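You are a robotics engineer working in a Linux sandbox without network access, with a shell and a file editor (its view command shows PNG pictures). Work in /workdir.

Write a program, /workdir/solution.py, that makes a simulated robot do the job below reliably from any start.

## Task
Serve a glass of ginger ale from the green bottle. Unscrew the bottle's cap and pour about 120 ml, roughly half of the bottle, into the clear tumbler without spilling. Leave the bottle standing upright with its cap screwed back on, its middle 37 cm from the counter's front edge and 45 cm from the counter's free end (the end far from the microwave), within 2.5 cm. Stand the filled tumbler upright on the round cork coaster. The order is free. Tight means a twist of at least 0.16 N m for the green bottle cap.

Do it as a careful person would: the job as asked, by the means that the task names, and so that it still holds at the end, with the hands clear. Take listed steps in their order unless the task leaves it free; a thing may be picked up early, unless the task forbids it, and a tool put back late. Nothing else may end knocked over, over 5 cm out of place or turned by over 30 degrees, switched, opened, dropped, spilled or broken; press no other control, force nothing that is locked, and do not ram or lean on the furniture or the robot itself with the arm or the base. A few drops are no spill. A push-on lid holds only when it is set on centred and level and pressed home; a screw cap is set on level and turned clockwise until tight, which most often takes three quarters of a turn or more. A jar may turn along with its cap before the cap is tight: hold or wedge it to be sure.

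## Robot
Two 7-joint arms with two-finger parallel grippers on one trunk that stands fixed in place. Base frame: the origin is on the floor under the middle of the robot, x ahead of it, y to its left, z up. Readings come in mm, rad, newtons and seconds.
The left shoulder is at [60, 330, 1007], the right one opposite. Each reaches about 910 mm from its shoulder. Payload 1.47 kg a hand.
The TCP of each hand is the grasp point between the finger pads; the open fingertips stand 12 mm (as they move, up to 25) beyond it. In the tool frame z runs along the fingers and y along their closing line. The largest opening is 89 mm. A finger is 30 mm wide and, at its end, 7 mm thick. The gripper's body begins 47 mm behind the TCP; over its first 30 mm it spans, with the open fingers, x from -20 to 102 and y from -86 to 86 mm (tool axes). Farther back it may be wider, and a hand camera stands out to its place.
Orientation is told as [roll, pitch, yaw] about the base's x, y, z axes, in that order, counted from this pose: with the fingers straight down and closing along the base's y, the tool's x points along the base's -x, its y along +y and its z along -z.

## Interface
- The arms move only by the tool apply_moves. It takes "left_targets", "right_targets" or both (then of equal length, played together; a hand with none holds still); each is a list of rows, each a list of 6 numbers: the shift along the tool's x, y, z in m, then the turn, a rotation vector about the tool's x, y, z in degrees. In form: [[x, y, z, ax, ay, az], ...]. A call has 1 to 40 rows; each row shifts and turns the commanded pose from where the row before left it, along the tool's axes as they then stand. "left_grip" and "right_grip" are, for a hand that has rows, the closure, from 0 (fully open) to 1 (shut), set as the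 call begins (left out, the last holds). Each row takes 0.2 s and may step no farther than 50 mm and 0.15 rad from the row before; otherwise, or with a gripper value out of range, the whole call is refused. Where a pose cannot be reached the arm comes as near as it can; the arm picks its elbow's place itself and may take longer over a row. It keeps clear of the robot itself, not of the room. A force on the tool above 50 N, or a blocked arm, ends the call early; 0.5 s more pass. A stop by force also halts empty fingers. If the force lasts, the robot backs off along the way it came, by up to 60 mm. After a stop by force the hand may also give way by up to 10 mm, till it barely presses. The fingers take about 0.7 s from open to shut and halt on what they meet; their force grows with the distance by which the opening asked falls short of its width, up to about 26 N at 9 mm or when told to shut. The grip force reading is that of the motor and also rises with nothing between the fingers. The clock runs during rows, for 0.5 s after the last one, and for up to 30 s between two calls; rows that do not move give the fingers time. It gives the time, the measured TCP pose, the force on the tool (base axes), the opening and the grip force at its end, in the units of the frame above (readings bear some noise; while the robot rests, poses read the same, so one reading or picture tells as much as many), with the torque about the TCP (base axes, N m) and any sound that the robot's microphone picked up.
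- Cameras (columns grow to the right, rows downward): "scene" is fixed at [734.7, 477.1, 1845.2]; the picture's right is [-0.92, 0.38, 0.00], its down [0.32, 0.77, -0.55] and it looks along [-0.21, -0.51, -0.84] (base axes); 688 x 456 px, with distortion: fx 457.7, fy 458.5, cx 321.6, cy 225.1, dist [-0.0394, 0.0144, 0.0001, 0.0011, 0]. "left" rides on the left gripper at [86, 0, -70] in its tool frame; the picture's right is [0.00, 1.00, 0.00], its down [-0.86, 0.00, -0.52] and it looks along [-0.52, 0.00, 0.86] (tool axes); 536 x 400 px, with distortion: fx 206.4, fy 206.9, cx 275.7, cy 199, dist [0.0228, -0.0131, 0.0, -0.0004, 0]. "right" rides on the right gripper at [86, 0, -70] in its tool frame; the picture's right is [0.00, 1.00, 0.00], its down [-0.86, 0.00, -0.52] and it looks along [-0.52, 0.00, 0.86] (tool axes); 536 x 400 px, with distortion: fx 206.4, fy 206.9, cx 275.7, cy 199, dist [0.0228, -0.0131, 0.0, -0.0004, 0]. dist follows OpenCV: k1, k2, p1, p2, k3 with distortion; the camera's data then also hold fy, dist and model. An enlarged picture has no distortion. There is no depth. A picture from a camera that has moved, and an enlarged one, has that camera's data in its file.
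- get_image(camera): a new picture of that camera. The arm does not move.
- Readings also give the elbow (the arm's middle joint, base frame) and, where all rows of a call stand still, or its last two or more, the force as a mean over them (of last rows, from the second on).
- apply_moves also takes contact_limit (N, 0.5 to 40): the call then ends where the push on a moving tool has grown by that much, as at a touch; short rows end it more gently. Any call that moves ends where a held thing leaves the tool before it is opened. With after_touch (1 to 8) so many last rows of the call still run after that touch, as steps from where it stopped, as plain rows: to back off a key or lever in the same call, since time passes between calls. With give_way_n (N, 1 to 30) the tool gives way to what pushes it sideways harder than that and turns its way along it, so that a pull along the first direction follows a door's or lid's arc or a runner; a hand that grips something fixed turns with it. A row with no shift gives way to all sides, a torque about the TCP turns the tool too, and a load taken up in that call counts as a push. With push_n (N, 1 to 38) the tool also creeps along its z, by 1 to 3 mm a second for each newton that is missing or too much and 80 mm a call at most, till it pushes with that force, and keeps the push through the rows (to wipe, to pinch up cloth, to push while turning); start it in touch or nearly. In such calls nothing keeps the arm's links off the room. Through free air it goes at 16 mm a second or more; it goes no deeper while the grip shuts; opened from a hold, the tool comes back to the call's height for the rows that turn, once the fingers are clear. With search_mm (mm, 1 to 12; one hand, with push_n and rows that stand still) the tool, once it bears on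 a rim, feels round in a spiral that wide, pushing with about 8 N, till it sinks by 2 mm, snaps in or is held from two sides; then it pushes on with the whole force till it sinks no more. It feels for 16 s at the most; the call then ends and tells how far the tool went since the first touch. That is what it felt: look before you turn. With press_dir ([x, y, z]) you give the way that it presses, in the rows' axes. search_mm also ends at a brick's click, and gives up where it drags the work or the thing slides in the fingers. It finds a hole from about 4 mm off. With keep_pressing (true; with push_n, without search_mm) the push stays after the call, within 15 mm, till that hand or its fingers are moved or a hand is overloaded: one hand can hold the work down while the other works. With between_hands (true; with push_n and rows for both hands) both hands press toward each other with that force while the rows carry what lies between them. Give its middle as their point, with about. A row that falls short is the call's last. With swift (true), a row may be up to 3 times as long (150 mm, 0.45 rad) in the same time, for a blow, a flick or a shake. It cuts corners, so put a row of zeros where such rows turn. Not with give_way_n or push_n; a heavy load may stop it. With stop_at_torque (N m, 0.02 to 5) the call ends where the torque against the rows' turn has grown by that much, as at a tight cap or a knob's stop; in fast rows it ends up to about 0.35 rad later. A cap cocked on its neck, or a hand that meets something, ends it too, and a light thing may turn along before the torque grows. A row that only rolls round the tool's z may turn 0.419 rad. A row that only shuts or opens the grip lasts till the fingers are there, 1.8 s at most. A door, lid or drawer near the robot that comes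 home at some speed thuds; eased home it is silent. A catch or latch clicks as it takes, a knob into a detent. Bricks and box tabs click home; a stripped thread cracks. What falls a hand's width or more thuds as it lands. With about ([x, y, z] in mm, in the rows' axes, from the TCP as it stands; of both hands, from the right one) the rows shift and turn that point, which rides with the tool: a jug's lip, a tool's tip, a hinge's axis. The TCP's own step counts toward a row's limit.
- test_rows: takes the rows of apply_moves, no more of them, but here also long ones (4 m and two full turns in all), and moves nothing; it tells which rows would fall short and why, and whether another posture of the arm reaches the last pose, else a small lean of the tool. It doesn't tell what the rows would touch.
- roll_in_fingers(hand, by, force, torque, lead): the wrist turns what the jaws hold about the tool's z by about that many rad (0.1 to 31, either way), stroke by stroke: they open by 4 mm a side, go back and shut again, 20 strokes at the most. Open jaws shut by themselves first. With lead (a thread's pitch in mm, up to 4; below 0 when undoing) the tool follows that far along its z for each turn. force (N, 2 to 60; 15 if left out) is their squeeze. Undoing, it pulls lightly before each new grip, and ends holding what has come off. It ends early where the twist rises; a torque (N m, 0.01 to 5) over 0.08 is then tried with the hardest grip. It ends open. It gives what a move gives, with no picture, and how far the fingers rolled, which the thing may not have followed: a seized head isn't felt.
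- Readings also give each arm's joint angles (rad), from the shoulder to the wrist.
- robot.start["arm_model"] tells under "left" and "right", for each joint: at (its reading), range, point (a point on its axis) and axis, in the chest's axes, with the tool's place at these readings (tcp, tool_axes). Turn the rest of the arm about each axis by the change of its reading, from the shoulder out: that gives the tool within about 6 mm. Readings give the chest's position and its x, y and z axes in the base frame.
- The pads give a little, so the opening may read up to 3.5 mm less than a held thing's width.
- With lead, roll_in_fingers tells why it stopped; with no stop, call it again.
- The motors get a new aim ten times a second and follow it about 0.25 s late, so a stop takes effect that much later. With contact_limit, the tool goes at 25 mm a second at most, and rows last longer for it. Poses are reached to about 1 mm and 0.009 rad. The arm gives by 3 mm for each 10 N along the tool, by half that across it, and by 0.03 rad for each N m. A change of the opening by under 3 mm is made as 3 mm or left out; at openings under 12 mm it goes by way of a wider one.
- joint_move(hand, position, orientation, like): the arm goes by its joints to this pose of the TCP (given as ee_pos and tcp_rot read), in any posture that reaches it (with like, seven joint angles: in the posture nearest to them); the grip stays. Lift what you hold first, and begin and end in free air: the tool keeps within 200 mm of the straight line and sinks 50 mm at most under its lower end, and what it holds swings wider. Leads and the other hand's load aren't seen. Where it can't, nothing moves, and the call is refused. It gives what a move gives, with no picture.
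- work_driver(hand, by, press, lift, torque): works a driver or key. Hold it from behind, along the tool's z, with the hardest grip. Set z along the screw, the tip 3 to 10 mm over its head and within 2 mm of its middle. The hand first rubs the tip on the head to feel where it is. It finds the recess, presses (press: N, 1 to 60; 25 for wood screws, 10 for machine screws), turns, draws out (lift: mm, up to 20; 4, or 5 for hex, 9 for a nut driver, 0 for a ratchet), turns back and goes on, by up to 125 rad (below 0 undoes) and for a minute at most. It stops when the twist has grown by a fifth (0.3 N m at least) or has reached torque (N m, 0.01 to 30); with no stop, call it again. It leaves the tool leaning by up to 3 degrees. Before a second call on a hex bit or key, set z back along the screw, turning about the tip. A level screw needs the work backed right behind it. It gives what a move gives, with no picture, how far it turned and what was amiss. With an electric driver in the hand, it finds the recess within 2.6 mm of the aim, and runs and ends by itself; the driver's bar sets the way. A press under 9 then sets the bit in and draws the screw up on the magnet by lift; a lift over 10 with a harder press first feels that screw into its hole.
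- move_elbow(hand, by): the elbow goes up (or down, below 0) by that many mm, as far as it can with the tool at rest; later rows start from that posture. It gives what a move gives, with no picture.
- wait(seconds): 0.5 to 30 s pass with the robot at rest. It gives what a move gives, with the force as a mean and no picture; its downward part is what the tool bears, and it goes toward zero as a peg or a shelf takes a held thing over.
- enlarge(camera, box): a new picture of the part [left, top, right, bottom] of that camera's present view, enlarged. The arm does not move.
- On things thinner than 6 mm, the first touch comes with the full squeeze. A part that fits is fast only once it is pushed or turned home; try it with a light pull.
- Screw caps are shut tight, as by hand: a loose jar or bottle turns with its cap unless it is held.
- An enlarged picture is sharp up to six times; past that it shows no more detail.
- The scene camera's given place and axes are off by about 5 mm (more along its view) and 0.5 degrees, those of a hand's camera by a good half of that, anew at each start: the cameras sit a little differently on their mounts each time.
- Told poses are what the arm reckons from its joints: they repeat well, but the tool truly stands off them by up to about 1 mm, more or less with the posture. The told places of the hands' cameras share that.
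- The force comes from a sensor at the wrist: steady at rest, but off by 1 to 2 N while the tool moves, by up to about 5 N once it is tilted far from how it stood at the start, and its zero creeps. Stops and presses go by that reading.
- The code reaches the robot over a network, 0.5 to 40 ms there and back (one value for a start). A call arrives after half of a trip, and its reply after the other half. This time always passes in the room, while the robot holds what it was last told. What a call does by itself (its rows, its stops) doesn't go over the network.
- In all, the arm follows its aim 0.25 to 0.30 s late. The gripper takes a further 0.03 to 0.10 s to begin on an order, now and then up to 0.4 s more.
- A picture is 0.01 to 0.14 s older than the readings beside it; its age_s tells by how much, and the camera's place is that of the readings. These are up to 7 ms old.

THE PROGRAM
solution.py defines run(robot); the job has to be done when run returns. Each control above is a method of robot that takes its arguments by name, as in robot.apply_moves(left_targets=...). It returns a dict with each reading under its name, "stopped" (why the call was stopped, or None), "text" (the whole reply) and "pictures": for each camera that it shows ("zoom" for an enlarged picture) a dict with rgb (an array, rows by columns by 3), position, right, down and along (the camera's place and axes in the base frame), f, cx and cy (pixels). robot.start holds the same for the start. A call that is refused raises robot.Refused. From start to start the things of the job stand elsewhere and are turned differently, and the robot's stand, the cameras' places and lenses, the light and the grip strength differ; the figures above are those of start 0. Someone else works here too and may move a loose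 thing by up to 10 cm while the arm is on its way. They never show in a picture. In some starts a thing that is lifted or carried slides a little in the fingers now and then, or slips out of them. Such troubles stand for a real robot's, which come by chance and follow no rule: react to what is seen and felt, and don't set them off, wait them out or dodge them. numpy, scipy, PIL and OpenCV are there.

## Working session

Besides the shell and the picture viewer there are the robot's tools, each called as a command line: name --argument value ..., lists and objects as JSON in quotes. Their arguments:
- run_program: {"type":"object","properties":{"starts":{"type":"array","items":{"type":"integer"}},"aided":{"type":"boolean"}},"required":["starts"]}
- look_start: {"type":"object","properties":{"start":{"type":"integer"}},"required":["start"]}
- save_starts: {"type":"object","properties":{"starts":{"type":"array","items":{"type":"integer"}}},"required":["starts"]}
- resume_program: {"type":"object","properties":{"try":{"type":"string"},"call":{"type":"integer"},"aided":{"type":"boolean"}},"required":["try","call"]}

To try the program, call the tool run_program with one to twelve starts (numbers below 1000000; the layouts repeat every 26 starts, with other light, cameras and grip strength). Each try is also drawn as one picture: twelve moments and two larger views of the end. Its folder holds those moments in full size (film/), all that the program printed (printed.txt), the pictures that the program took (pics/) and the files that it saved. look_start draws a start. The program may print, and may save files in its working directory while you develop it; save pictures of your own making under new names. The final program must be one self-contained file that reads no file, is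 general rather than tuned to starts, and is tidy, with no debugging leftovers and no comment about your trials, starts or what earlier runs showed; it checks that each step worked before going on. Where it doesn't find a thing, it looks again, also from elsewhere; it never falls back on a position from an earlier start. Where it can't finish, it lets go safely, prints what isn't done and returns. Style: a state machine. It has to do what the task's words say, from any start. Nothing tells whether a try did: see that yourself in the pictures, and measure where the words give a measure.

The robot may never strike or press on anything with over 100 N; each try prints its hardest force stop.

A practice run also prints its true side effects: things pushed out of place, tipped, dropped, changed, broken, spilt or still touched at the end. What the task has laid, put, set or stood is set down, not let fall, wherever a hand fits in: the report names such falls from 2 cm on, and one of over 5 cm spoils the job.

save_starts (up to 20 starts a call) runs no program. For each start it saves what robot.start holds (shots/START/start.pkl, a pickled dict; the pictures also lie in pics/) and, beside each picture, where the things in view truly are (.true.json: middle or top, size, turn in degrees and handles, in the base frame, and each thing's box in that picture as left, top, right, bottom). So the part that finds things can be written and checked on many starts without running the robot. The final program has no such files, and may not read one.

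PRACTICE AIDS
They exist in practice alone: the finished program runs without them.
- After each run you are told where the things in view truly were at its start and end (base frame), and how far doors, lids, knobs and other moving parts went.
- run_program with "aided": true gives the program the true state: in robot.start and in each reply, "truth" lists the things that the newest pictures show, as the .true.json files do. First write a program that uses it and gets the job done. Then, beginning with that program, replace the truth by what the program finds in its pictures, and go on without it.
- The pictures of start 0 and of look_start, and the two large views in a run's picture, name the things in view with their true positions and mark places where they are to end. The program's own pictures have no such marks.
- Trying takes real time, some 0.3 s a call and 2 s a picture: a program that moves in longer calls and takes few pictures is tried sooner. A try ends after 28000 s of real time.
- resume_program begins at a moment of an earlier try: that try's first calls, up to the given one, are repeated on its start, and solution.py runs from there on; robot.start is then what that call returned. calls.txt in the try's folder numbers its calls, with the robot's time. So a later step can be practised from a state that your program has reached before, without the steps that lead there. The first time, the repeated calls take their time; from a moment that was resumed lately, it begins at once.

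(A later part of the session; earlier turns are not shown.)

```bash
cd /workdir/dev && ls -la . src && cat src/a_head.py src/b_vision.py
```

```text
.:
total 92
drwxr-xr-x 3 agent agent 4096 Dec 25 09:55 .
drwxr-xr-x 9 agent agent 4096 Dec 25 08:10 ..
-rw-r--r-- 1 agent agent 4202 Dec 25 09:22 devlog.py
-rw-r--r-- 1 agent agent 2692 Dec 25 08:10 e1.py
-rw-r--r-- 1 agent agent 1306 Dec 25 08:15 e2.py
-rw-r--r-- 1 agent agent 3205 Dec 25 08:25 e3.py
-rw-r--r-- 1 agent agent 1461 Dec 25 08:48 e4.py
-rw-r--r-- 1 agent agent 1342 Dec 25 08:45 fitik.py
-rw-r--r-- 1 agent agent 1455 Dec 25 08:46 hand.py
-rwxr-xr-x 1 agent agent  880 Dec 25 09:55 lg.sh
-rw-r--r-- 1 agent agent 5852 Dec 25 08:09 lib0.py
-rw-r--r-- 1 agent agent  816 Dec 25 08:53 load.py
-rwxr-xr-x 1 agent agent   99 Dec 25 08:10 mk.sh
-rw-r--r-- 1 agent agent  905 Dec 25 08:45 prof.py
-rw-r--r-- 1 agent agent 1010 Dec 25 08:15 sheet.py
drwxr-xr-x 2 agent agent 4096 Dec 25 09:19 src
-rw-r--r-- 1 agent agent 1337 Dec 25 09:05 t_cal.py
-rw-r--r-- 1 agent agent 2108 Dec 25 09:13 t_plan.py
-rw-r--r-- 1 agent agent  816 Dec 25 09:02 t_rim.py
-rw-r--r-- 1 agent agent 1496 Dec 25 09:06 t_vis.py
-rw-r--r-- 1 agent agent  805 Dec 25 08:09 ws.py

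src:
total 80
drwxr-xr-x 2 agent agent  4096 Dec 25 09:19 .
drwxr-xr-x 3 agent agent  4096 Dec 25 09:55 ..
-rw-r--r-- 1 agent agent  3840 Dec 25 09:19 a_head.py
-rw-r--r-- 1 agent agent 17486 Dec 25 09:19 b_vision.py
-rw-r--r-- 1 agent agent 19358 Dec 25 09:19 c_plan.py
-rw-r--r-- 1 agent agent  6375 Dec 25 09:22 d_body.py
-rw-r--r-- 1 agent agent 18058 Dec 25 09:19 e_job.py
"""Serve a glass of ginger ale: a state machine for a robot with two arms.

The tumbler is stood on the coaster.  One hand holds the bottle from the side while the other
takes the cap off and keeps it.  The pour is weighed at the wrist, the cap is screwed back on,
and the bottle is left at its place.  Lengths are in mm, in the robot's base frame.
"""
import collections
import copy
import functools
import itertools
import time
import types
import warnings

import cv2
import numpy as np
from scipy import ndimage
from scipy.optimize import least_squares
from scipy.spatial.transform import Rotation

# What the task asks for.
PORTION_ML = 120.0
PLACE_FROM_FRONT, PLACE_FROM_END = 370.0, 450.0
TIGHT_NM = 0.16

# The things.  Heights count from a thing's foot, outlines are (height, radius).
COUNTER_HEIGHT, COUNTER_DEPTH = 925.0, 680.0
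BOTTLE_OUTLINE = np.array([(0, 25), (5, 27), (87, 27), (100, 26), (110, 23), (120, 17.5),
                           (129, 12.5), (133, 14.5), (137, 14.5), (137.5, 12.3), (149, 12.3)])
CAPPED_OUTLINE = np.vstack([BOTTLE_OUTLINE[:-2], [(137.3, 15), (152.3, 15)]])
BOTTLE_R, MOUTH_H, MOUTH_R = 27.0, 149.0, 12.3
RING_LOW, RING_TOP, RING_R = 133.0, 137.0, 14.5
CAP_R, CAP_H, CAP_TOP, THREAD_PITCH = 15.0, 15.0, 152.3, 3.0
TUMBLER_R, TUMBLER_H, RIM_R = 40.0, 92.0, 38.3
COASTER_R, COASTER_H = 50.0, 6.0

HANDS = ("left", "right")
OTHER = {"left": "right", "right": "left"}
SIDE = {"left": 1.0, "right": -1.0}
OPENING = 88.8
UP = np.array([0.0, 0.0, 1.0])
FINGERS_DOWN = np.diag([-1.0, 1.0, -1.0])


class Trouble(Exception):
    """A step has not worked."""


# ---------------------------------------------------------------------------- geometry

def turn(vector):
    """Rotation matrix of a rotation vector (or of a stack of them)."""
    return Rotation.from_rotvec(np.asarray(vector, float)).as_matrix()


def turn_of(matrix):
    """Rotation vector of a rotation matrix (or of a stack of them)."""
    return Rotation.from_matrix(matrix).as_rotvec()


def norm(vector):
    return np.linalg.norm(vector, axis=-1)


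def unit(vector):
    return vector / norm(vector)[..., None]


def heading(degrees):
    angle = np.radians(degrees)
    return np.stack([np.cos(angle), np.sin(angle), np.zeros_like(angle)], -1)


def at(xy, z):
    return np.array([xy[0], xy[1], z], float)


def bearing(vector):
    return np.degrees(np.arctan2(vector[..., 1], vector[..., 0]))


def aim(yaw, pitch):
    """Tool axes with the fingers along yaw, pitch degrees under level, and the camera on top."""
    ahead, pitch = heading(yaw), np.radians(pitch)[..., None]
    z = ahead * np.cos(pitch) - UP * np.sin(pitch)
    x = ahead * np.sin(pitch) + UP * np.cos(pitch)
    return np.stack([x, np.cross(z, x), z], -1)


def circle(radius, count=48):
    return radius * heading(np.arange(count) * 360.0 / count)


def box_points(low, high, spacing):
    """A lattice of points that fills a box."""
    ticks = [np.linspace(a, b, int(abs(b - a) // spacing) + 2) for a, b in zip(low, high)]
    return np.array(list(itertools.product(*ticks)))


def fingertip(width):
    """How far the fingertips stand beyond the TCP at this opening."""
    return np.sqrt(55.0 ** 2 - (35.5 - (OPENING - width) / 2) ** 2) - 30.0


def hand_boxes(width):
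    """Boxes in tool axes that hold the gripper at this opening; the last one is its camera."""
    half, tip = width / 2, fingertip(width)
    boxes = [((-22, -52, -90), (22, 52, -47)), ((-34, -52, -150), (34, 52, -90)),
             ((-55, -22, -122), (-30, 22, -83))]
    for s in (-1, 1):
        boxes += [((-16, s * half, tip - 42), (16, s * (half + 13), tip)),
                  ((-16, s * half, tip - 58), (16, s * (half + 26), tip - 42)),
                  ((-16, s * half, tip - 85), (16, s * (half + 42), tip - 58))]
    return boxes + [((72, -17, -100), (106, 17, -62))]


# ---------------------------------------------------------------------------- vision

class View:
    """A picture with its camera.  `mount` corrects the told place: 3 shifts, 3 turns."""

    def __init__(self, camera, picture, mount, solids=()):
        self.camera, self.mount = camera, mount
        self.rgb = np.asarray(picture["rgb"], np.uint8)
        self.focal = np.array([picture["f"], picture.get("fy") or picture["f"]])
        self.middle = np.array([picture["cx"], picture["cy"]])
        self.dist = np.array(picture["dist"] if picture.get("dist") is not None else [0.0] * 5)
        self.told_place = np.array(picture["position"], float)
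        axes = np.column_stack([picture["right"], picture["down"], picture["along"]])
        self.told_axes = Rotation.from_matrix(axes).as_matrix()
        self.mask(solids)

    def mask(self, solids):
        """Marks what convex clouds of points hide."""
        self.clear = np.ones(self.rgb.shape[:2], np.uint8)
        for solid in solids:
            solid = solid[self.rays(solid)[:, 2] > 8]
            if len(solid) > 2:
                hull = cv2.convexHull(np.clip(self.project(solid), -9999, 9999).astype(np.int32))
                cv2.fillConvexPoly(self.clear, hull, 0)

    def pose(self, mount=None):
        mount = self.mount if mount is None else mount
        return self.told_place + self.told_axes @ mount[:3], self.told_axes @ turn(mount[3:])

    @property
    def place(self):
        return self.pose()[0]

    def rays(self, points):
        """The points in the camera's own axes."""
        place, axes = self.pose()
        return (points - place) @ axes

    def project(self, points):
        local = self.rays(points)
        z = np.maximum(local[..., 2], 1e-3)
        x, y = local[..., 0] / z, local[..., 1] / z
        k1, k2, p1, p2, k3 = self.dist
        r2 = np.minimum(x * x + y * y, 3.0)
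        gain = 1 + r2 * (k1 + r2 * (k2 + r2 * k3))
        bent = np.stack([x * gain + 2 * p1 * x * y + p2 * (r2 + 2 * x * x),
                         y * gain + 2 * p2 * x * y + p1 * (r2 + 2 * y * y)], -1)
        return np.where(local[..., 2:] > 1, bent * self.focal + self.middle, -1e4)

    def sample(self, image, points):
        """The image's values where the points show, and whether they are in clear view."""
        pixels = np.clip(self.project(points), -1e4, 1e4).astype(np.float32)
        grid = pixels.reshape(-1, pixels.shape[-2], 2)
        values = cv2.remap(image, grid, None, cv2.INTER_LINEAR, borderMode=cv2.BORDER_REPLICATE)
        seen = cv2.remap(self.clear, grid, None, cv2.INTER_NEAREST)
        shape = pixels.shape[:-1]
        return values.reshape(shape + image.shape[2:]), seen.reshape(shape) > 0

    def shows(self, points):
        """The share of the points that are in clear view."""
        return self.sample(self.clear, np.atleast_2d(points))[1].mean()

    def pixel_mm(self, point):
        return max(self.rays(point)[2], 1.0) / self.focal[0]

    def grey(self):
        return np.log(self.rgb.astype(np.float32).mean(2) + 12)

    def green(self):
        """1 on green things, 0 on the rest."""
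        r, g, b = np.moveaxis(self.rgb.astype(np.float32), 2, 0)
        return np.clip(((g - np.maximum(r, b)) / (g + 20) - 0.05) / 0.2, 0, 1)

    def glow(self):
        """How bright a green it is: the cap and its ring stand out from the clear plastic."""
        r, g, b = np.moveaxis(self.rgb.astype(np.float32), 2, 0)
        return np.maximum(g - np.maximum(r, b), 0) / 60

    def cork(self):
        """1 on cork, 0 on the counter."""
        r, g, b = np.moveaxis(blur(self.rgb.astype(np.float32), 0.8), 2, 0)
        return np.clip((np.minimum(2 * (g - b), 2 * r - g - b) / (r + 40) - 0.15) / 0.2, 0, 1)


def plan_grid(low, high, step, z):
    """Points of a level grid: x grows with the row, y with the column."""
    x, y = np.meshgrid(np.arange(low[0], high[0], step), np.arange(low[1], high[1], step),
                       indexing="ij")
    return np.stack([x, y, np.full_like(x, z)], -1).astype(np.float32)


def blur(image, sigma):
    return cv2.GaussianBlur(np.asarray(image, np.float32), (0, 0), sigma)


def peak_offset(a, b, c):
    """Where the parabola through three values at -1, 0 and 1 has its top."""
    return 0.5 * (a - c) / min(a - 2 * b + c, -1e-9)


def top_of(score):
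    return np.unravel_index(np.argmax(score), score.shape)


SURVEY_LOW, SURVEY_HIGH = np.array([200.0, -1000.0]), np.array([1100.0, 800.0])
MAP_STEP = 3.0


def texture_maps(views, z, step):
    """The views laid flat on the level z, with only their fine texture left."""
    grid = plan_grid(SURVEY_LOW, SURVEY_HIGH, step, z)
    maps = []
    for view in views:
        flat, seen = view.sample(blur(view.grey, 0.6), grid)
        maps.append((blur(flat, 1.6 / step) - blur(flat, 7.0 / step), seen))
    return grid, maps


def calibrate(views, mounts):
    """Fits the cameras' mounts and the counter's height so that its texture agrees in all views."""
    step, half, reach, level = 2.0, 14, 10, COUNTER_HEIGHT
    names = sorted(mounts)
    prior = np.concatenate([[3.5, 3.5, 8.0] + [0.006] * 3 if name == "scene" else
                            [2.0, 2.0, 4.0] + [0.0035] * 3 for name in names] + [[0.5]])
    grid, maps = texture_maps(views, level, step)
    edge = half + reach
    whole = [ndimage.minimum_filter(seen, 2 * half + 9, mode="constant") for _, seen in maps]
    ends = [[] for _ in views]
    count = 0
    for a, b in itertools.combinations(range(len(views)), 2):
        for i, j in np.argwhere((whole[a] & whole[b])[edge:-edge:26, edge:-edge:26]) * 26 + edge:
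            fit = cv2.matchTemplate(maps[b][0][i - edge:i + edge + 1, j - edge:j + edge + 1],
                                    maps[a][0][i - half:i + half + 1, j - half:j + half + 1],
                                    cv2.TM_CCOEFF_NORMED)
            u, v = top_of(fit)
            if fit[u, v] > 0.7 and 0 < min(u, v) and max(u, v) < 2 * reach:
                shift = np.array([u - reach + peak_offset(*fit[u - 1:u + 2, v]),
                                  v - reach + peak_offset(*fit[u, v - 1:v + 2]), 0.0])
                ends[a].append((count, 1, *grid[i, j]))
                ends[b].append((count, -1, *(grid[i, j] + step * shift)))
                count += 1
    if count < 60:
        raise Trouble("the counter's top does not show well enough in the pictures")
    sights = [(view, e[:, 0].astype(int), e[:, 1:2], view.rays(e[:, 2:]))
              for view, e in zip(views, map(np.array, ends)) if len(e)]

    def misfit(scaled):
        x = scaled * prior
        gaps = np.zeros((count, 2))
        for view, index, sign, rays in sights:
            k = 6 * names.index(view.camera)
            place, axes = view.pose(x[k:k + 6])
            along = rays @ axes.T
            gaps[index] += sign * (place + along * (level + x[-1] - place[2]) / along[:, 2:])[:, :2]
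        gaps /= (1 + (gaps ** 2).sum(1, keepdims=True) / 1.5 ** 2) ** 0.25
        return np.concatenate([gaps.ravel() / 2.5, scaled])

    found = least_squares(misfit, np.zeros(len(prior)), max_nfev=12).x * prior
    for k, name in enumerate(names):
        mounts[name][:] = found[6 * k:6 * k + 6]
    return level + found[-1]


def bare_top(views, z):
    """For each view, how well another one bears out its texture on the level z (-1: unseen)."""
    grid, maps = texture_maps(views, z, MAP_STEP)
    flats = [np.tanh(flat / 0.06) for flat, _ in maps]
    window = 8.0 / MAP_STEP
    power = [np.sqrt(blur(flat * flat, window)) + 0.02 for flat in flats]
    seen = [ndimage.minimum_filter(shown, 7) for _, shown in maps]
    agreement = np.full((len(views),) + grid.shape[:2], -1.0, np.float32)
    for a, b in itertools.combinations(range(len(views)), 2):
        if norm(views[a].place - views[b].place) > 120:
            match = blur(flats[a] * flats[b], window) / (power[a] * power[b])
            match = np.where(seen[a] & seen[b], np.maximum(match, 0), -1)
            agreement[[a, b]] = np.maximum(agreement[[a, b]], match)
    return grid, agreement


def find_clutter(views, grid, agreement, corner):
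    """The spots of the counter where something stands in front of its top in all views."""
    on_top = ((grid[..., :2] > corner[:2] + 8).all(-1)
              & (grid[..., 0] < corner[0] + COUNTER_DEPTH - 10))
    hidden, count = 0.3, 0.3
    for view, agrees in zip(views, agreement):
        eye = view.place
        for h in (5.0, 30.0, 55.0, 80.0):
            behind = eye + (grid + h * UP - eye) * (eye[2] - corner[2]) / (eye[2] - corner[2] - h)
            cells = np.moveaxis((behind[..., :2] - SURVEY_LOW) / MAP_STEP, -1, 0)
            value = ndimage.map_coordinates(np.where(on_top, agrees, -1), cells, order=0, cval=-1)
            hidden, count = hidden + ((value >= 0) & (value < 0.68)), count + (value >= 0)
    return ndimage.binary_opening((hidden > 0.72 * count) & on_top, np.ones((5, 5)))


def find_corner(views, grid, agreement):
    """The corner between the counter's front edge and its free end."""
    near = grid[:, 0, 0] < 850
    best = agreement.max(0)
    votes = np.where(best >= 0, np.clip(best - 0.5, -0.2, 0.2), 0)[near]
    beyond = votes[::-1, ::-1].cumsum(0).cumsum(1)[::-1, ::-1]
    corner = grid[top_of(beyond)].astype(float)
    offsets = np.arange(-30.0, 31.0)
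    for axis, length in ((0, 1000.0), (1, 550.0)):
        across, along = np.eye(3)[axis], np.eye(3)[1 - axis]
        band = (corner + offsets[:, None, None] * across
                + np.arange(30.0, length, 2.0)[:, None] * along)
        profile = np.zeros(len(offsets) - 4)
        for view in views:
            colours, seen = view.sample(np.log(view.rgb.astype(np.float32) + 12), band)
            seen = seen.all(0)
            if view.place[axis] > corner[axis] + 40 and seen.sum() > 40:
                steps = (colours[4:] - colours[:-4])[:, seen]
                runs = np.array_split(steps, seen.sum() // 30, 1)
                profile += sum(norm(run.mean(1)) for run in runs)
        if not profile.any() or profile.max() < 2 * np.median(profile):
            raise Trouble("an edge of the counter does not show")
        corner[axis] += offsets[2 + np.argmax(profile)]
    return corner


def best_offset(score, reach, finest, axes=np.eye(3)[:2]):
    """The shift along these axes that scores best, sought from coarse to fine, and its score."""
    found, count = np.zeros(3), 21 if len(axes) < 3 else 11
    while True:
        ticks = np.linspace(-reach, reach, count)
        shifts = found + np.array(list(itertools.product(ticks, repeat=len(axes)))) @ axes
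        step = ticks[1] - ticks[0]
        scores = score(shifts, step)
        found = shifts[np.argmax(scores)]
        if step <= finest:
            return found, scores.max()
        reach, count = 1.5 * step, 9


def edge_score(views, channel, outline, foot):
    """Scores shifts of a thing by the step of a channel across its outline in the views.

    outline(eye) gives points and outward normals for an eye that stands so from the foot.
    """
    parts = [(view, *outline(view.place - foot)) for view in views]

    def score(shifts, step):
        total, count = 0.0, 0.0
        for view, points, normals in parts:
            pixel = view.pixel_mm(foot + points.mean(0))
            width = max(step, 1.2 * pixel, 0.5)
            image = blur(getattr(view, channel), max(0.5, 0.6 * width / pixel))
            places = foot + shifts[:, None] + points
            inner, seen = view.sample(image, places - width * normals)
            outer, also = view.sample(image, places + width * normals)
            weight = (seen & also)[len(shifts) // 2] / (1 + pixel)
            total, count = total + (inner - outer) @ weight, count + weight.sum()
        return total / max(count, 5.0)
    return score


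def disc_outline(radius, height):
    return lambda eye: (circle(radius) + height * UP, circle(1.0))


def bottle_outline(eye, capped=True, lowest=8.0):
    """The bottle's silhouette: its flanks, and the far half of its top."""
    shape = CAPPED_OUTLINE if capped else BOTTLE_OUTLINE
    top, top_r = shape[-1]
    h = np.arange(lowest, top, 2.0)
    r = np.interp(h, *shape.T)
    slope = (np.interp(h - 0.3, *shape.T) - np.interp(h + 0.3, *shape.T)) / 0.6
    cosine = (r + slope * (h - eye[2])) / max(norm(eye[:2]), 1.0)
    keep = (np.abs(cosine) < 0.95) & (np.abs(slope) < 1)
    h, r, slope, angle = h[keep], r[keep], slope[keep], np.degrees(np.arccos(cosine[keep]))
    toward = np.degrees(np.arctan2(eye[1], eye[0]))
    out = heading(toward + np.concatenate([angle, -angle]))
    h, r, slope = (np.tile(v, 2)[:, None] for v in (h, r, slope))
    far = heading(toward + np.linspace(-60, 60, 14) + (180 if eye[2] > top else 0))
    normals = np.vstack([out + slope * UP, far * (eye[2] > top) + UP])
    return np.vstack([r * out + h * UP, top_r * far + top * UP]), unit(normals)


def rim_score(views, foot):
    """Scores shifts of the tumbler by the thin dark line of its rim."""
    rim = foot + TUMBLER_H * UP + circle(RIM_R, 72)

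    def score(shifts, step):
        total, count = 0.0, 0.0
        for view in views:
            pixel = view.pixel_mm(rim.mean(0))
            across = unit(np.cross(np.cross(UP, circle(1.0, 72)), rim - view.place))
            across *= max(2.3, 1.6 * pixel, 1.3 * step)
            image = blur(view.grey, max(0.4, 0.5 * step / pixel, 0.5 / pixel))
            (inner, _), (line, seen), (outer, _) = (
                view.sample(image, rim + shifts[:, None] + k * across) for k in (-1, 0, 1))
            dip = 0.25 * np.minimum(inner, outer) + 0.375 * (inner + outer) - line
            weight = seen / (0.5 + pixel)
            total, count = total + (np.tanh(dip / 0.15) * weight).sum(1), count + weight.sum(1)
        return total / (count + 12.0)
    return score


def vote(views, grid, channel):
    """The mean of a channel over the views that show each spot, and how many do."""
    samples = [view.sample(getattr(view, channel), grid) for view in views]
    count = sum(seen.astype(np.float32) for _, seen in samples)
    return sum(values * seen for values, seen in samples) / (count + 0.2)


def spot_bottle(views, low, high, z):
    """The likeliest foot for the bottle within these bounds."""
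    score = sum(blur(vote(views, plan_grid(low, high, 3.0, z + h), "green"), 3.0) ** 2
                for h in (10, 40, 70, 100, 125, 145))
    return [plan_grid(low, high, 3.0, z)[top_of(score)].astype(float)]


def spot_coaster(views, low, high, z):
    grid = plan_grid(low - 90, high + 90, 3.0, z + COASTER_H)
    away = norm(plan_grid((-69, -69), (70, 70), 3.0, 0.0))
    inside, around = away < COASTER_R - 3, (away > COASTER_R + 4) & (away < COASTER_R + 19)
    kernel = inside / inside.sum() - around / around.sum()
    score = cv2.filter2D(vote(views, grid, "cork"), -1, kernel)[30:-30, 30:-30]
    return [grid[30:-30, 30:-30][top_of(score)] - COASTER_H * UP]


def spot_tumbler(views, low, high, z):
    """The likeliest feet for the tumbler: where thin dark lines run round a circle."""
    step, rim = 1.5, 32
    grid = plan_grid(low - rim * step, high + rim * step, step, z + TUMBLER_H)
    lines, count = np.zeros((4,) + grid.shape[:2], np.float32), 0.0
    for view in views:
        flat, seen = view.sample(view.grey, grid)
        weight = ndimage.minimum_filter(seen, 5) / (0.5 + view.rays(grid)[..., 2].clip(100)
                                                    / view.focal[0]).astype(np.float32)
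        for k, (di, dj) in enumerate(((2, 0), (2, 2), (0, 2), (-2, 2))):
            one, other = np.roll(flat, (di, dj), (0, 1)), np.roll(flat, (-di, -dj), (0, 1))
            lines[k] += weight * np.tanh(((one + other) / 2 - flat) / 0.1)
        count = count + weight
    offsets = plan_grid((-rim * step,) * 2, (rim * step + 1,) * 2, step, 0.0)
    ring = np.exp(-0.5 * ((norm(offsets) - RIM_R) / 1.2) ** 2)
    octant = np.round(np.arctan2(offsets[..., 1], offsets[..., 0]) / (np.pi / 4)) % 4
    score = sum(cv2.filter2D(lines[k] / np.sqrt(count + 0.3), -1, ring * (octant == k))
                for k in range(4))[rim:-rim, rim:-rim]
    peaks = np.argwhere(score == ndimage.maximum_filter(score, 15))
    peaks = peaks[np.argsort(-score[tuple(peaks.T)])[:3]]
    return [grid[i + rim, j + rim] - TUMBLER_H * UP for i, j in peaks]


def find_thing(name, views, low, high, z, capped=True):
    """Likely feet of a thing between two corners on the level z, the best first.

    Each comes with a score, which is 1 or more where the thing plainly shows.
    """
    if name == "bottle":
        outline = functools.partial(bottle_outline, capped=capped)
        fits = [(foot, *best_offset(edge_score(views, "green", outline, foot), 16, 0.3), 0.3)
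                for foot in spot_bottle(views, low, high, z)]
    elif name == "coaster":
        outline = disc_outline(COASTER_R, COASTER_H / 2)
        fits = [(foot, *best_offset(edge_score(views, "cork", outline, foot), 10, 0.3), 0.2)
                for foot in spot_coaster(views, low, high, z)]
    else:
        fits = [(foot, *best_offset(rim_score(views, foot), 5, 0.3), 0.3)
                for foot in spot_tumbler(views, low, high, z)]
    return sorted(((foot + shift, score / enough) for foot, shift, score, enough in fits),
                  key=lambda fit: -fit[1])
```

```bash
cd /workdir/dev && cat src/c_plan.py
```

```text
# ---------------------------------------------------------------------------- planning

Grip = collections.namedtuple("Grip", "height pitch width cost")
Leg = collections.namedtuple("Leg", "place axes width without load", defaults=(OPENING, (), 0.0))

HOLDER, CAPPER = "right", "left"
BODY_GRIP = Grip(61.0, 5.0, 52.0, 0.0)
GRIPS = {"bottle": [BODY_GRIP] + [Grip(155.0, pitch, 30.0, 6.0) for pitch in (25.0, 45.0, 65.0)],
         "tumbler": [Grip(74.0, pitch, 79.0, abs(pitch - 50) / 30) for pitch in (30, 50, 70, 88)]}
SIZES = {"bottle": (BOTTLE_R, CAP_TOP), "tumbler": (TUMBLER_R, TUMBLER_H)}
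CAP_GRIP_H, CAP_OPENING, CAP_LOOK_H = 164.0, 46.0, 210.0
STANDOFF, LIFT, FREE_H, CLUTTER_H = 80.0, 26.0, 225.0, 190.0
WRIST_REACH = 635.0

# Postures to start from; mirrored poses of the two arms have the same joint angles.
SEEDS = np.array([[0.5, -0.05, -0.25, 1.45, 0.0, 1.74, 0.25],
                  [-0.4, 0.55, 0.1, 1.8, 1.65, 1.4, -2.35],
                  [-0.8, 0.75, 0.7, 1.7, 1.2, 1.4, -1.9],
                  [0.9, 0.55, -0.1, 1.8, -1.65, 1.4, 2.35]])

# The way of the bottle's lip: tilt, distance short of the tumbler's middle, height over its rim.
LIP_WAY = np.array([(0, 100, 83), (22, 64, 82), (45, 24, 62), (60, 19, 39), (80, 15, 23),
                    (95, 13, 17), (115, 11, 17)], float)


class Arm:
    """One arm's kinematics, for stacks of postures."""

    def __init__(self, model, chest_place, chest_axes):
        chest = np.array(chest_axes, float)
        self.zero = np.array(model["at"])
        self.low, self.high = np.array(model["range"]).T
        self.pivots = np.array(model["point"]) @ chest + chest_place
        self.hinges = unit(np.array(model["axis"]) @ chest)
        self.tcp = np.array(model["tcp"]) @ chest + chest_place
        self.axes = Rotation.from_matrix((np.array(model["tool_axes"]) @ chest).T).as_matrix()
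        self.shoulder = self.pivots[1]

    def forward(self, q):
        """The tool's place and axes, and each joint's pivot and hinge."""
        axes, shift = np.tile(np.eye(3), (len(q), 1, 1)), np.zeros((len(q), 3))
        pivots, hinges = [], []
        for angle, pivot, hinge in zip((q - self.zero).T, self.pivots, self.hinges):
            pivots.append(axes @ pivot + shift)
            hinges.append(axes @ hinge)
            axes = axes @ turn(angle[:, None] * hinge)
            shift = pivots[-1] - axes @ pivot
        return axes @ self.tcp + shift, axes @ self.axes, np.stack(pivots, 1), np.stack(hinges, 1)

    def solve(self, q, place, axes, rounds):
        """Postures that reach the poses with the least change, and by how many mm they miss."""
        for k in range(rounds + 1):
            tcp, tool, pivots, hinges = self.forward(q)
            error = np.hstack([(place - tcp) / 300, turn_of(axes @ tool.transpose(0, 2, 1))])
            if k == rounds:
                return q, 300 * norm(error)
            rates = np.concatenate([np.cross(hinges, tcp[:, None] - pivots) / 300, hinges], 2)
            gram = rates.transpose(0, 2, 1) @ rates + 5e-4 * np.eye(6)
            change = (rates @ np.linalg.solve(gram, error[..., None]))[..., 0]
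            change /= np.maximum(np.abs(change).max(1, keepdims=True) / 0.4, 1)
            q = np.clip(q + change, self.low, self.high)

    def balls(self, q):
        """Middles of the balls that hold the arm's links; their radii are BALL_RADII."""
        tcp, tool, pivots, hinges = self.forward(q)
        elbow, wrist = pivots[:, 3], pivots[:, 4]
        middles = [(self.shoulder + elbow) / 2, elbow]
        middles += [wrist - back * hinges[:, 4] for back in (300, 225, 150, 75)]
        middles += [wrist + aside * hinges[:, 5] for aside in (-55, 55)]
        middles += [tcp + tool @ point for point in ((0, 0, -255), (0, 0, -210), (0, 0, -165),
                                                     (0, 0, -110), (89, 0, -81), (0, 0, -35))]
        return np.stack(middles, 1)


BALL_RADII = np.array([60, 65, 55, 50, 48, 48, 48, 48, 45, 45, 45, 62, 30, 65], float)
LINKS = 11


@functools.lru_cache(maxsize=None)
def hand_points(width):
    return np.vstack([box_points(low, high, 45.0) for low, high in hand_boxes(width)])


class World:
    """The counter, the clutter on it, and where the things of the job stand."""

    def __init__(self, corner, clutter, feet):
        self.corner, self.top, self.feet = corner, corner[2], feet
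        self.goal = corner + (PLACE_FROM_FRONT, PLACE_FROM_END, 0)
        grid = plan_grid(SURVEY_LOW, SURVEY_HIGH, MAP_STEP, self.top)
        for foot in feet.values():
            clutter = clutter & (norm((grid - foot)[..., :2]) > 75)
        self.to_clutter = np.maximum(ndimage.distance_transform_edt(~clutter) * MAP_STEP - 22, 0)

    def inside(self, points):
        """How far inside the counter's front edge and free end."""
        return (points[..., :2] - self.corner[:2]).min(-1)

    def clearance(self, points, without=()):
        """Distance from points to the wall, the clutter and the things."""
        height = points[..., 2] - self.top
        cells = np.clip((points[..., :2] - SURVEY_LOW) / MAP_STEP + 0.5, 0,
                        np.array(self.to_clutter.shape) - 1).astype(int)
        gap = np.hypot(self.to_clutter[cells[..., 0], cells[..., 1]],
                       np.maximum(height - CLUTTER_H, 0))
        gap = np.minimum(gap, self.corner[0] + COUNTER_DEPTH - points[..., 0])
        for name, (radius, tall) in SIZES.items():
            if name not in without:
                away = points - self.feet[name]
                gap = np.minimum(gap, np.hypot(np.maximum(norm(away[..., :2]) - radius, 0),
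                                               np.maximum(away[..., 2] - tall, 0)))
        return gap

    def above(self, points):
        """Distance from points to the counter."""
        return np.hypot(np.minimum(self.inside(points), 0), np.maximum(points[..., 2] - self.top, 0))

    def room(self, points, without=()):
        """The radius that is free round spots of the counter."""
        spots = points * (1, 1, 0) + self.top * UP
        return np.minimum(self.clearance(spots, without), self.inside(spots))

    def free_spots(self, name, low, high, step):
        """Spots of the bare counter where this thing could stand."""
        spots = plan_grid(low, high, step, self.top).reshape(-1, 3).astype(float)
        radius = SIZES[name][0]
        return spots[(self.room(spots, (name,)) > radius + 45)
                     & (norm(spots - self.feet["coaster"]) > radius + COASTER_R + 15)]

    def supposing(self, **feet):
        other = copy.copy(self)
        other.feet = {**self.feet, **feet}
        return other


def strain(value, least, easy):
    """A cost that grows as value sinks from easy to least, and is endless below that."""
    return np.where(value < least, np.inf, np.maximum((easy - value) / (easy - least), 0) ** 2)


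def posture_cost(arm, q, world, others, leg):
    """How awkward postures are: near a joint's end, the arm's full reach, or anything else."""
    tcp, tool, pivots, _ = arm.forward(q)
    balls = arm.balls(q)
    points = tcp[:, None] + hand_points(leg.width) @ tool.transpose(0, 2, 1)
    links = np.minimum(world.clearance(balls, leg.without), world.above(balls)) - BALL_RADII
    costs = [3 * strain(np.minimum(q - arm.low, arm.high - q).min(1), 0.1, 0.45),
             3 * strain(WRIST_REACH - norm(pivots[:, 4] - arm.shoulder), 0, 50),
             4 * strain(links[:, :LINKS].min(1), 6, 35),
             4 * strain(world.clearance(points, leg.without).min(1), 7, 45),
             strain(world.above(points).min(1), 6, 12),
             3 * strain((norm(balls[:, :, None] - others) - BALL_RADII
                         - BALL_RADII[:, None]).min((1, 2)), 5, 60),
             3 * strain((norm(balls[:, 6:, None] - balls[:, None, :2]) - BALL_RADII[6:, None]
                         - BALL_RADII[:2]).min((1, 2)), 10, 60),
             3 * strain(norm((balls[:, 6:] - arm.shoulder)[..., :2]).min(1), 150, 220)]
    if leg.load:
        costs.append(4 * strain(world.room(tcp, leg.without) - leg.load, 0, 45))
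    return sum(costs)


def rehearse(arm, q, cost, legs, world, others):
    """Follows the legs from a stack of postures as the arm would.  Gives end postures and costs."""
    q, cost = q.copy(), cost + np.zeros(len(q))
    for leg in legs:
        live = np.flatnonzero(np.isfinite(cost))
        if not len(live):
            break
        place, axes, _, _ = arm.forward(q[live])
        shift = np.broadcast_to(leg.place, (len(q), 3))[live] - place
        swing = turn_of(np.broadcast_to(leg.axes, (len(q), 3, 3))[live] @ axes.transpose(0, 2, 1))
        count = int(max(norm(shift).max() / 35, norm(swing).max() / 0.2)) + 1
        worst = np.zeros(len(live))
        for share in np.linspace(0, 1, count + 1)[1:]:
            k = np.flatnonzero(np.isfinite(worst))
            if not len(k):
                break
            moved, miss = arm.solve(q[live[k]], place[k] + share * shift[k],
                                    turn(share * swing[k]) @ axes[k], 2)
            jump = np.abs(moved - q[live[k]]).max(1)
            worst[k] = np.maximum(worst[k], posture_cost(arm, moved, world, others, leg)
                                  + strain(-miss, -3, -2) + 3 * strain(-jump, -0.6, -0.3))
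            q[live[k]] = moved
        cost[live] += worst
    return q, cost


def enter(arm, seeds, leg, world, others):
    """Postures in which the arm stands at a leg's end, and their costs."""
    q, miss = arm.solve(seeds, leg.place, leg.axes, 18)
    return q, posture_cost(arm, q, world, others, leg) + strain(-miss, -2, -1)


def choices(**options):
    """Every combination of the options, as arrays of equal length."""
    picks = np.array(list(itertools.product(*(range(len(v)) for v in options.values()))))
    picks = picks.reshape(-1, len(options)).T
    return types.SimpleNamespace(**{name: np.asarray(values, float)[pick]
                                    for (name, values), pick in zip(options.items(), picks)})


def reach_legs(world, name, foot, grip, yaw):
    """From free air down to the place before a thing, and on to the grip."""
    axes, grasp = aim(yaw, grip.pitch), foot + grip.height * UP
    ready = grasp - STANDOFF * axes[..., 2]
    entry = ready + np.maximum(world.top + FREE_H - ready[..., 2:], 0) * UP
    return [Leg(entry, axes), Leg(ready, axes), Leg(grasp, axes, OPENING, (name,))]


def carry_legs(name, grip, stops):
    """Lifted, past stops of (foot, yaw), and down at the last."""
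    level = np.maximum(stops[0][0][..., 2:], stops[-1][0][..., 2:]) + LIFT
    places = [foot * (1, 1, 0) + level * UP for foot, _ in stops] + [stops[-1][0]]
    yaws = [yaw for _, yaw in stops] + [stops[-1][1]]
    return [Leg(place + grip.height * UP, aim(yaw, grip.pitch), grip.width, (name,), SIZES[name][0])
            for place, yaw in zip(places, yaws)]


def pour_leg(tumbler, yaw, tilt, mouth=None):
    """The holder's pose with the bottle tilted over the tumbler.

    mouth is where the bottle's mouth lies from the TCP, in the axes of the upright grip.
    """
    upright, ahead = aim(yaw, BODY_GRIP.pitch), heading(yaw)
    toward = np.cross(ahead, UP)
    offset = (MOUTH_H - BODY_GRIP.height) * UP if mouth is None else upright @ mouth
    short, over = (np.interp(tilt, LIP_WAY[:, 0], column) for column in LIP_WAY.T[1:])
    tip = turn(np.radians(tilt) * ahead)
    lip = tumbler - short * toward + (TUMBLER_H + over) * UP
    place = lip - np.einsum("...ij,...j->...i", tip, offset + MOUTH_R * toward)
    return Leg(place, tip @ upright, BODY_GRIP.width, ("bottle", "tumbler"))


def pour_legs(tumbler, yaw):
    beside = pour_leg(tumbler, yaw, 0)._replace(without=("bottle",), load=BOTTLE_R)
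    return [beside] + [pour_leg(tumbler, yaw, tilt) for tilt in (22, 45, 60, 80, 102)]


def cap_leg(foot, height, yaw):
    return Leg(foot + height * UP, aim(yaw, 90.0), CAP_OPENING, ("bottle",))


class Planner:
    """Plans by rehearsing many ways at once.  The arm that does not work waits, parked."""

    def __init__(self, arms):
        self.arms = arms
        self.parked = {hand: self.posture(hand, (350, 520, 1215), 30, 90) for hand in HANDS}
        self.others = {hand: arms[OTHER[hand]].balls(self.parked[OTHER[hand]][None])[0]
                       for hand in HANDS}

    def posture(self, hand, place, yaw, pitch):
        """A plain posture for a pose given for the left hand, and mirrored for the right."""
        place = np.multiply(place, (1, SIDE[hand], 1))
        return self.arms[hand].solve(SEEDS[:1], place, aim(SIDE[hand] * yaw, pitch), 40)[0][0]

    def swing_cost(self, world, hand, start, end, others=None):
        """The cost of going from one posture to another by the joints."""
        arm, share = self.arms[hand], np.linspace(0, 1, 25)[1:, None]
        q = start + share * (end - start)
        tcp = arm.forward(np.vstack([start, q]))[0]
        astray = norm(tcp[1:] - tcp[0] - share * (tcp[-1] - tcp[0])).max()
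        sinks = min(tcp[0, 2], tcp[-1, 2]) - tcp[:, 2].min()
        cost = posture_cost(arm, q, world, self.others[hand] if others is None else others,
                            Leg(None, None)).max()
        return cost + strain(-astray, -190, -140) + strain(-sinks, -45, -25)

    def pick(self, world, hand, postures, costs):
        """The cheapest way that the arm can swing into from where it is parked."""
        order = np.argsort(costs)[:12]
        totals = [costs[k] + self.swing_cost(world, hand, self.parked[hand], postures[k])
                  if np.isfinite(costs[k]) else np.inf for k in order]
        return order[np.argmin(totals)], min(totals)

    def transfer(self, world, name, target, hands=HANDS, grips=None):
        """The best way for one hand to stand a thing at the target, or None."""
        foot, best = world.feet[name], None
        aside = np.cross(UP, unit((target - foot) * (1, 1, 0) + (1e-6, 0, 0)))
        after = world.supposing(**{name: target})
        for bends in ([0.0], [-220.0, -150.0, -90.0, 90.0, 150.0, 220.0]):
            for grip, hand in itertools.product(grips or GRIPS[name], hands):
                if best and best.cost < grip.cost + 1:
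                    continue
                arm, others = self.arms[hand], self.others[hand]
                slants = -SIDE[hand] * (np.arange(20, 120, 15) if grip is BODY_GRIP
                                        else np.arange(-60, 61, 30))
                c = choices(seed=SEEDS, first=slants, last=slants, bend=bends)
                first = bearing(foot - arm.shoulder) + c.first
                last = bearing(target - arm.shoulder) + c.last
                via = (foot + target) / 2 + c.bend[:, None] * aside
                stops = [(foot, first), (via, (first + last) / 2), (target, last)]
                legs = reach_legs(world, name, foot, grip, first) + carry_legs(name, grip, stops)
                q, cost = enter(arm, c.seed, legs[0], world, others)
                end, cost = rehearse(arm, q, cost, legs[1:], world, others)
                entry, ready, _ = reach_legs(world, name, target, grip, last)
                _, cost = rehearse(arm, end, cost, [ready._replace(without=(name,)), entry],
                                   after, others)
                cost += grip.cost + np.abs(first - last) / 90 + np.abs(c.bend) / 100
                k, total = self.pick(world, hand, q, cost)
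                if total < (best.cost if best else np.inf):
                    best = types.SimpleNamespace(hand=hand, grip=grip, first=first[k], last=last[k],
                                                 via=via[k], posture=q[k], cost=total)
            if best and best.cost < 12:
                break
        return best

    def pourings(self, world, sites):
        """The yaws of the holder, and what pouring so would cost at each site of the tumbler."""
        arm, others, yaws = self.arms[HOLDER], self.others[HOLDER], np.arange(12.0, 135, 12)
        c = choices(seed=SEEDS[1:3], site=sites, yaw=yaws)
        legs = [leg._replace(without=("bottle", "tumbler")) for leg in pour_legs(c.site, c.yaw)]
        q, cost = enter(arm, c.seed, legs[0], world, others)
        cost = rehearse(arm, q, cost, legs[1:], world, others)[1]
        return yaws, cost.reshape(2, len(sites), len(yaws)).min(0)

    def serving(self, world):
        """Where the bottle is opened and how it is held and poured into the tumbler, or None."""
        holder, capper, others = self.arms[HOLDER], self.arms[CAPPER], self.others[HOLDER]
        tumbler = world.feet["tumbler"]
        yaws, (cost,) = self.pourings(world, [tumbler])
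        yaws = [yaws[k] for k in np.argsort(cost)[:4] if np.isfinite(cost[k])]
        if not yaws:
            return None

        stations = np.vstack([world.feet["bottle"],
                              world.free_spots("bottle", (430, -240), (640, 330), 30)])
        legs = [cap_leg(stations, h, bearing(stations - capper.shoulder))
                for h in (FREE_H + 10, CAP_GRIP_H)]
        capping, merit = rehearse(capper, np.tile(self.parked[CAPPER], (len(stations), 1)), 0.0,
                                  legs, world, self.others[CAPPER])
        merit += norm(stations - pour_leg(tumbler, yaws[0], 0).place) / 100
        merit[1:] += 8
        picks = [k for k in np.argsort(merit)[:30] if np.isfinite(merit[k])]
        if not picks:
            return None

        c = choices(seed=SEEDS[1:3], pick=picks, slant=np.arange(25, 105, 15), yaw=yaws)
        pick = c.pick.astype(int)
        foot = stations[pick]
        first = bearing(foot - holder.shoulder) + c.slant
        legs = [leg._replace(without=("bottle",))
                for leg in reach_legs(world, "bottle", foot, BODY_GRIP, first)]
        q, cost = enter(holder, c.seed, legs[0], world, others)
        held, cost = rehearse(holder, q, cost + merit[pick] + np.abs(first - c.yaw) / 60, legs[1:],
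                              world, others)
        apart = norm(holder.balls(held)[:, :, None] - capper.balls(capping[pick])[:, None, :LINKS])
        cost += 3 * strain((apart - BALL_RADII[:, None] - BALL_RADII[:LINKS]).min((1, 2)), 20, 80)
        legs = carry_legs("bottle", BODY_GRIP, [(foot, first)])[:1] + pour_legs(tumbler, c.yaw)
        k, total = self.pick(world, HOLDER, q, rehearse(holder, held, cost, legs, world, others)[1])
        if not np.isfinite(total):
            return None
        return types.SimpleNamespace(hand=HOLDER, grip=BODY_GRIP, station=foot[k], first=first[k],
                                     yaw=c.yaw[k], posture=q[k], cost=total)

    def sites(self, world):
        """Places to fill the tumbler at, the best first."""
        free = world.free_spots("tumbler", (540, -20), (690, 260), 70)
        free = free[norm(free - world.feet["bottle"]) > 130]
        cost = self.pourings(world, free)[1].min(1) + norm(free - (580, 120, world.top)) / 100
        offers = [(world.feet["tumbler"], 0.5), (world.feet["coaster"] + COASTER_H * UP, 0.0)]
        rated = []
        for site, extra in offers + [(free[k], 3.0) for k in np.argsort(cost)[:2]]:
            serving = self.serving(world.supposing(tumbler=site))
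            if serving:
                rated.append((serving.cost + extra, site))
        return [site for _, site in sorted(rated, key=lambda pair: pair[0])]
```

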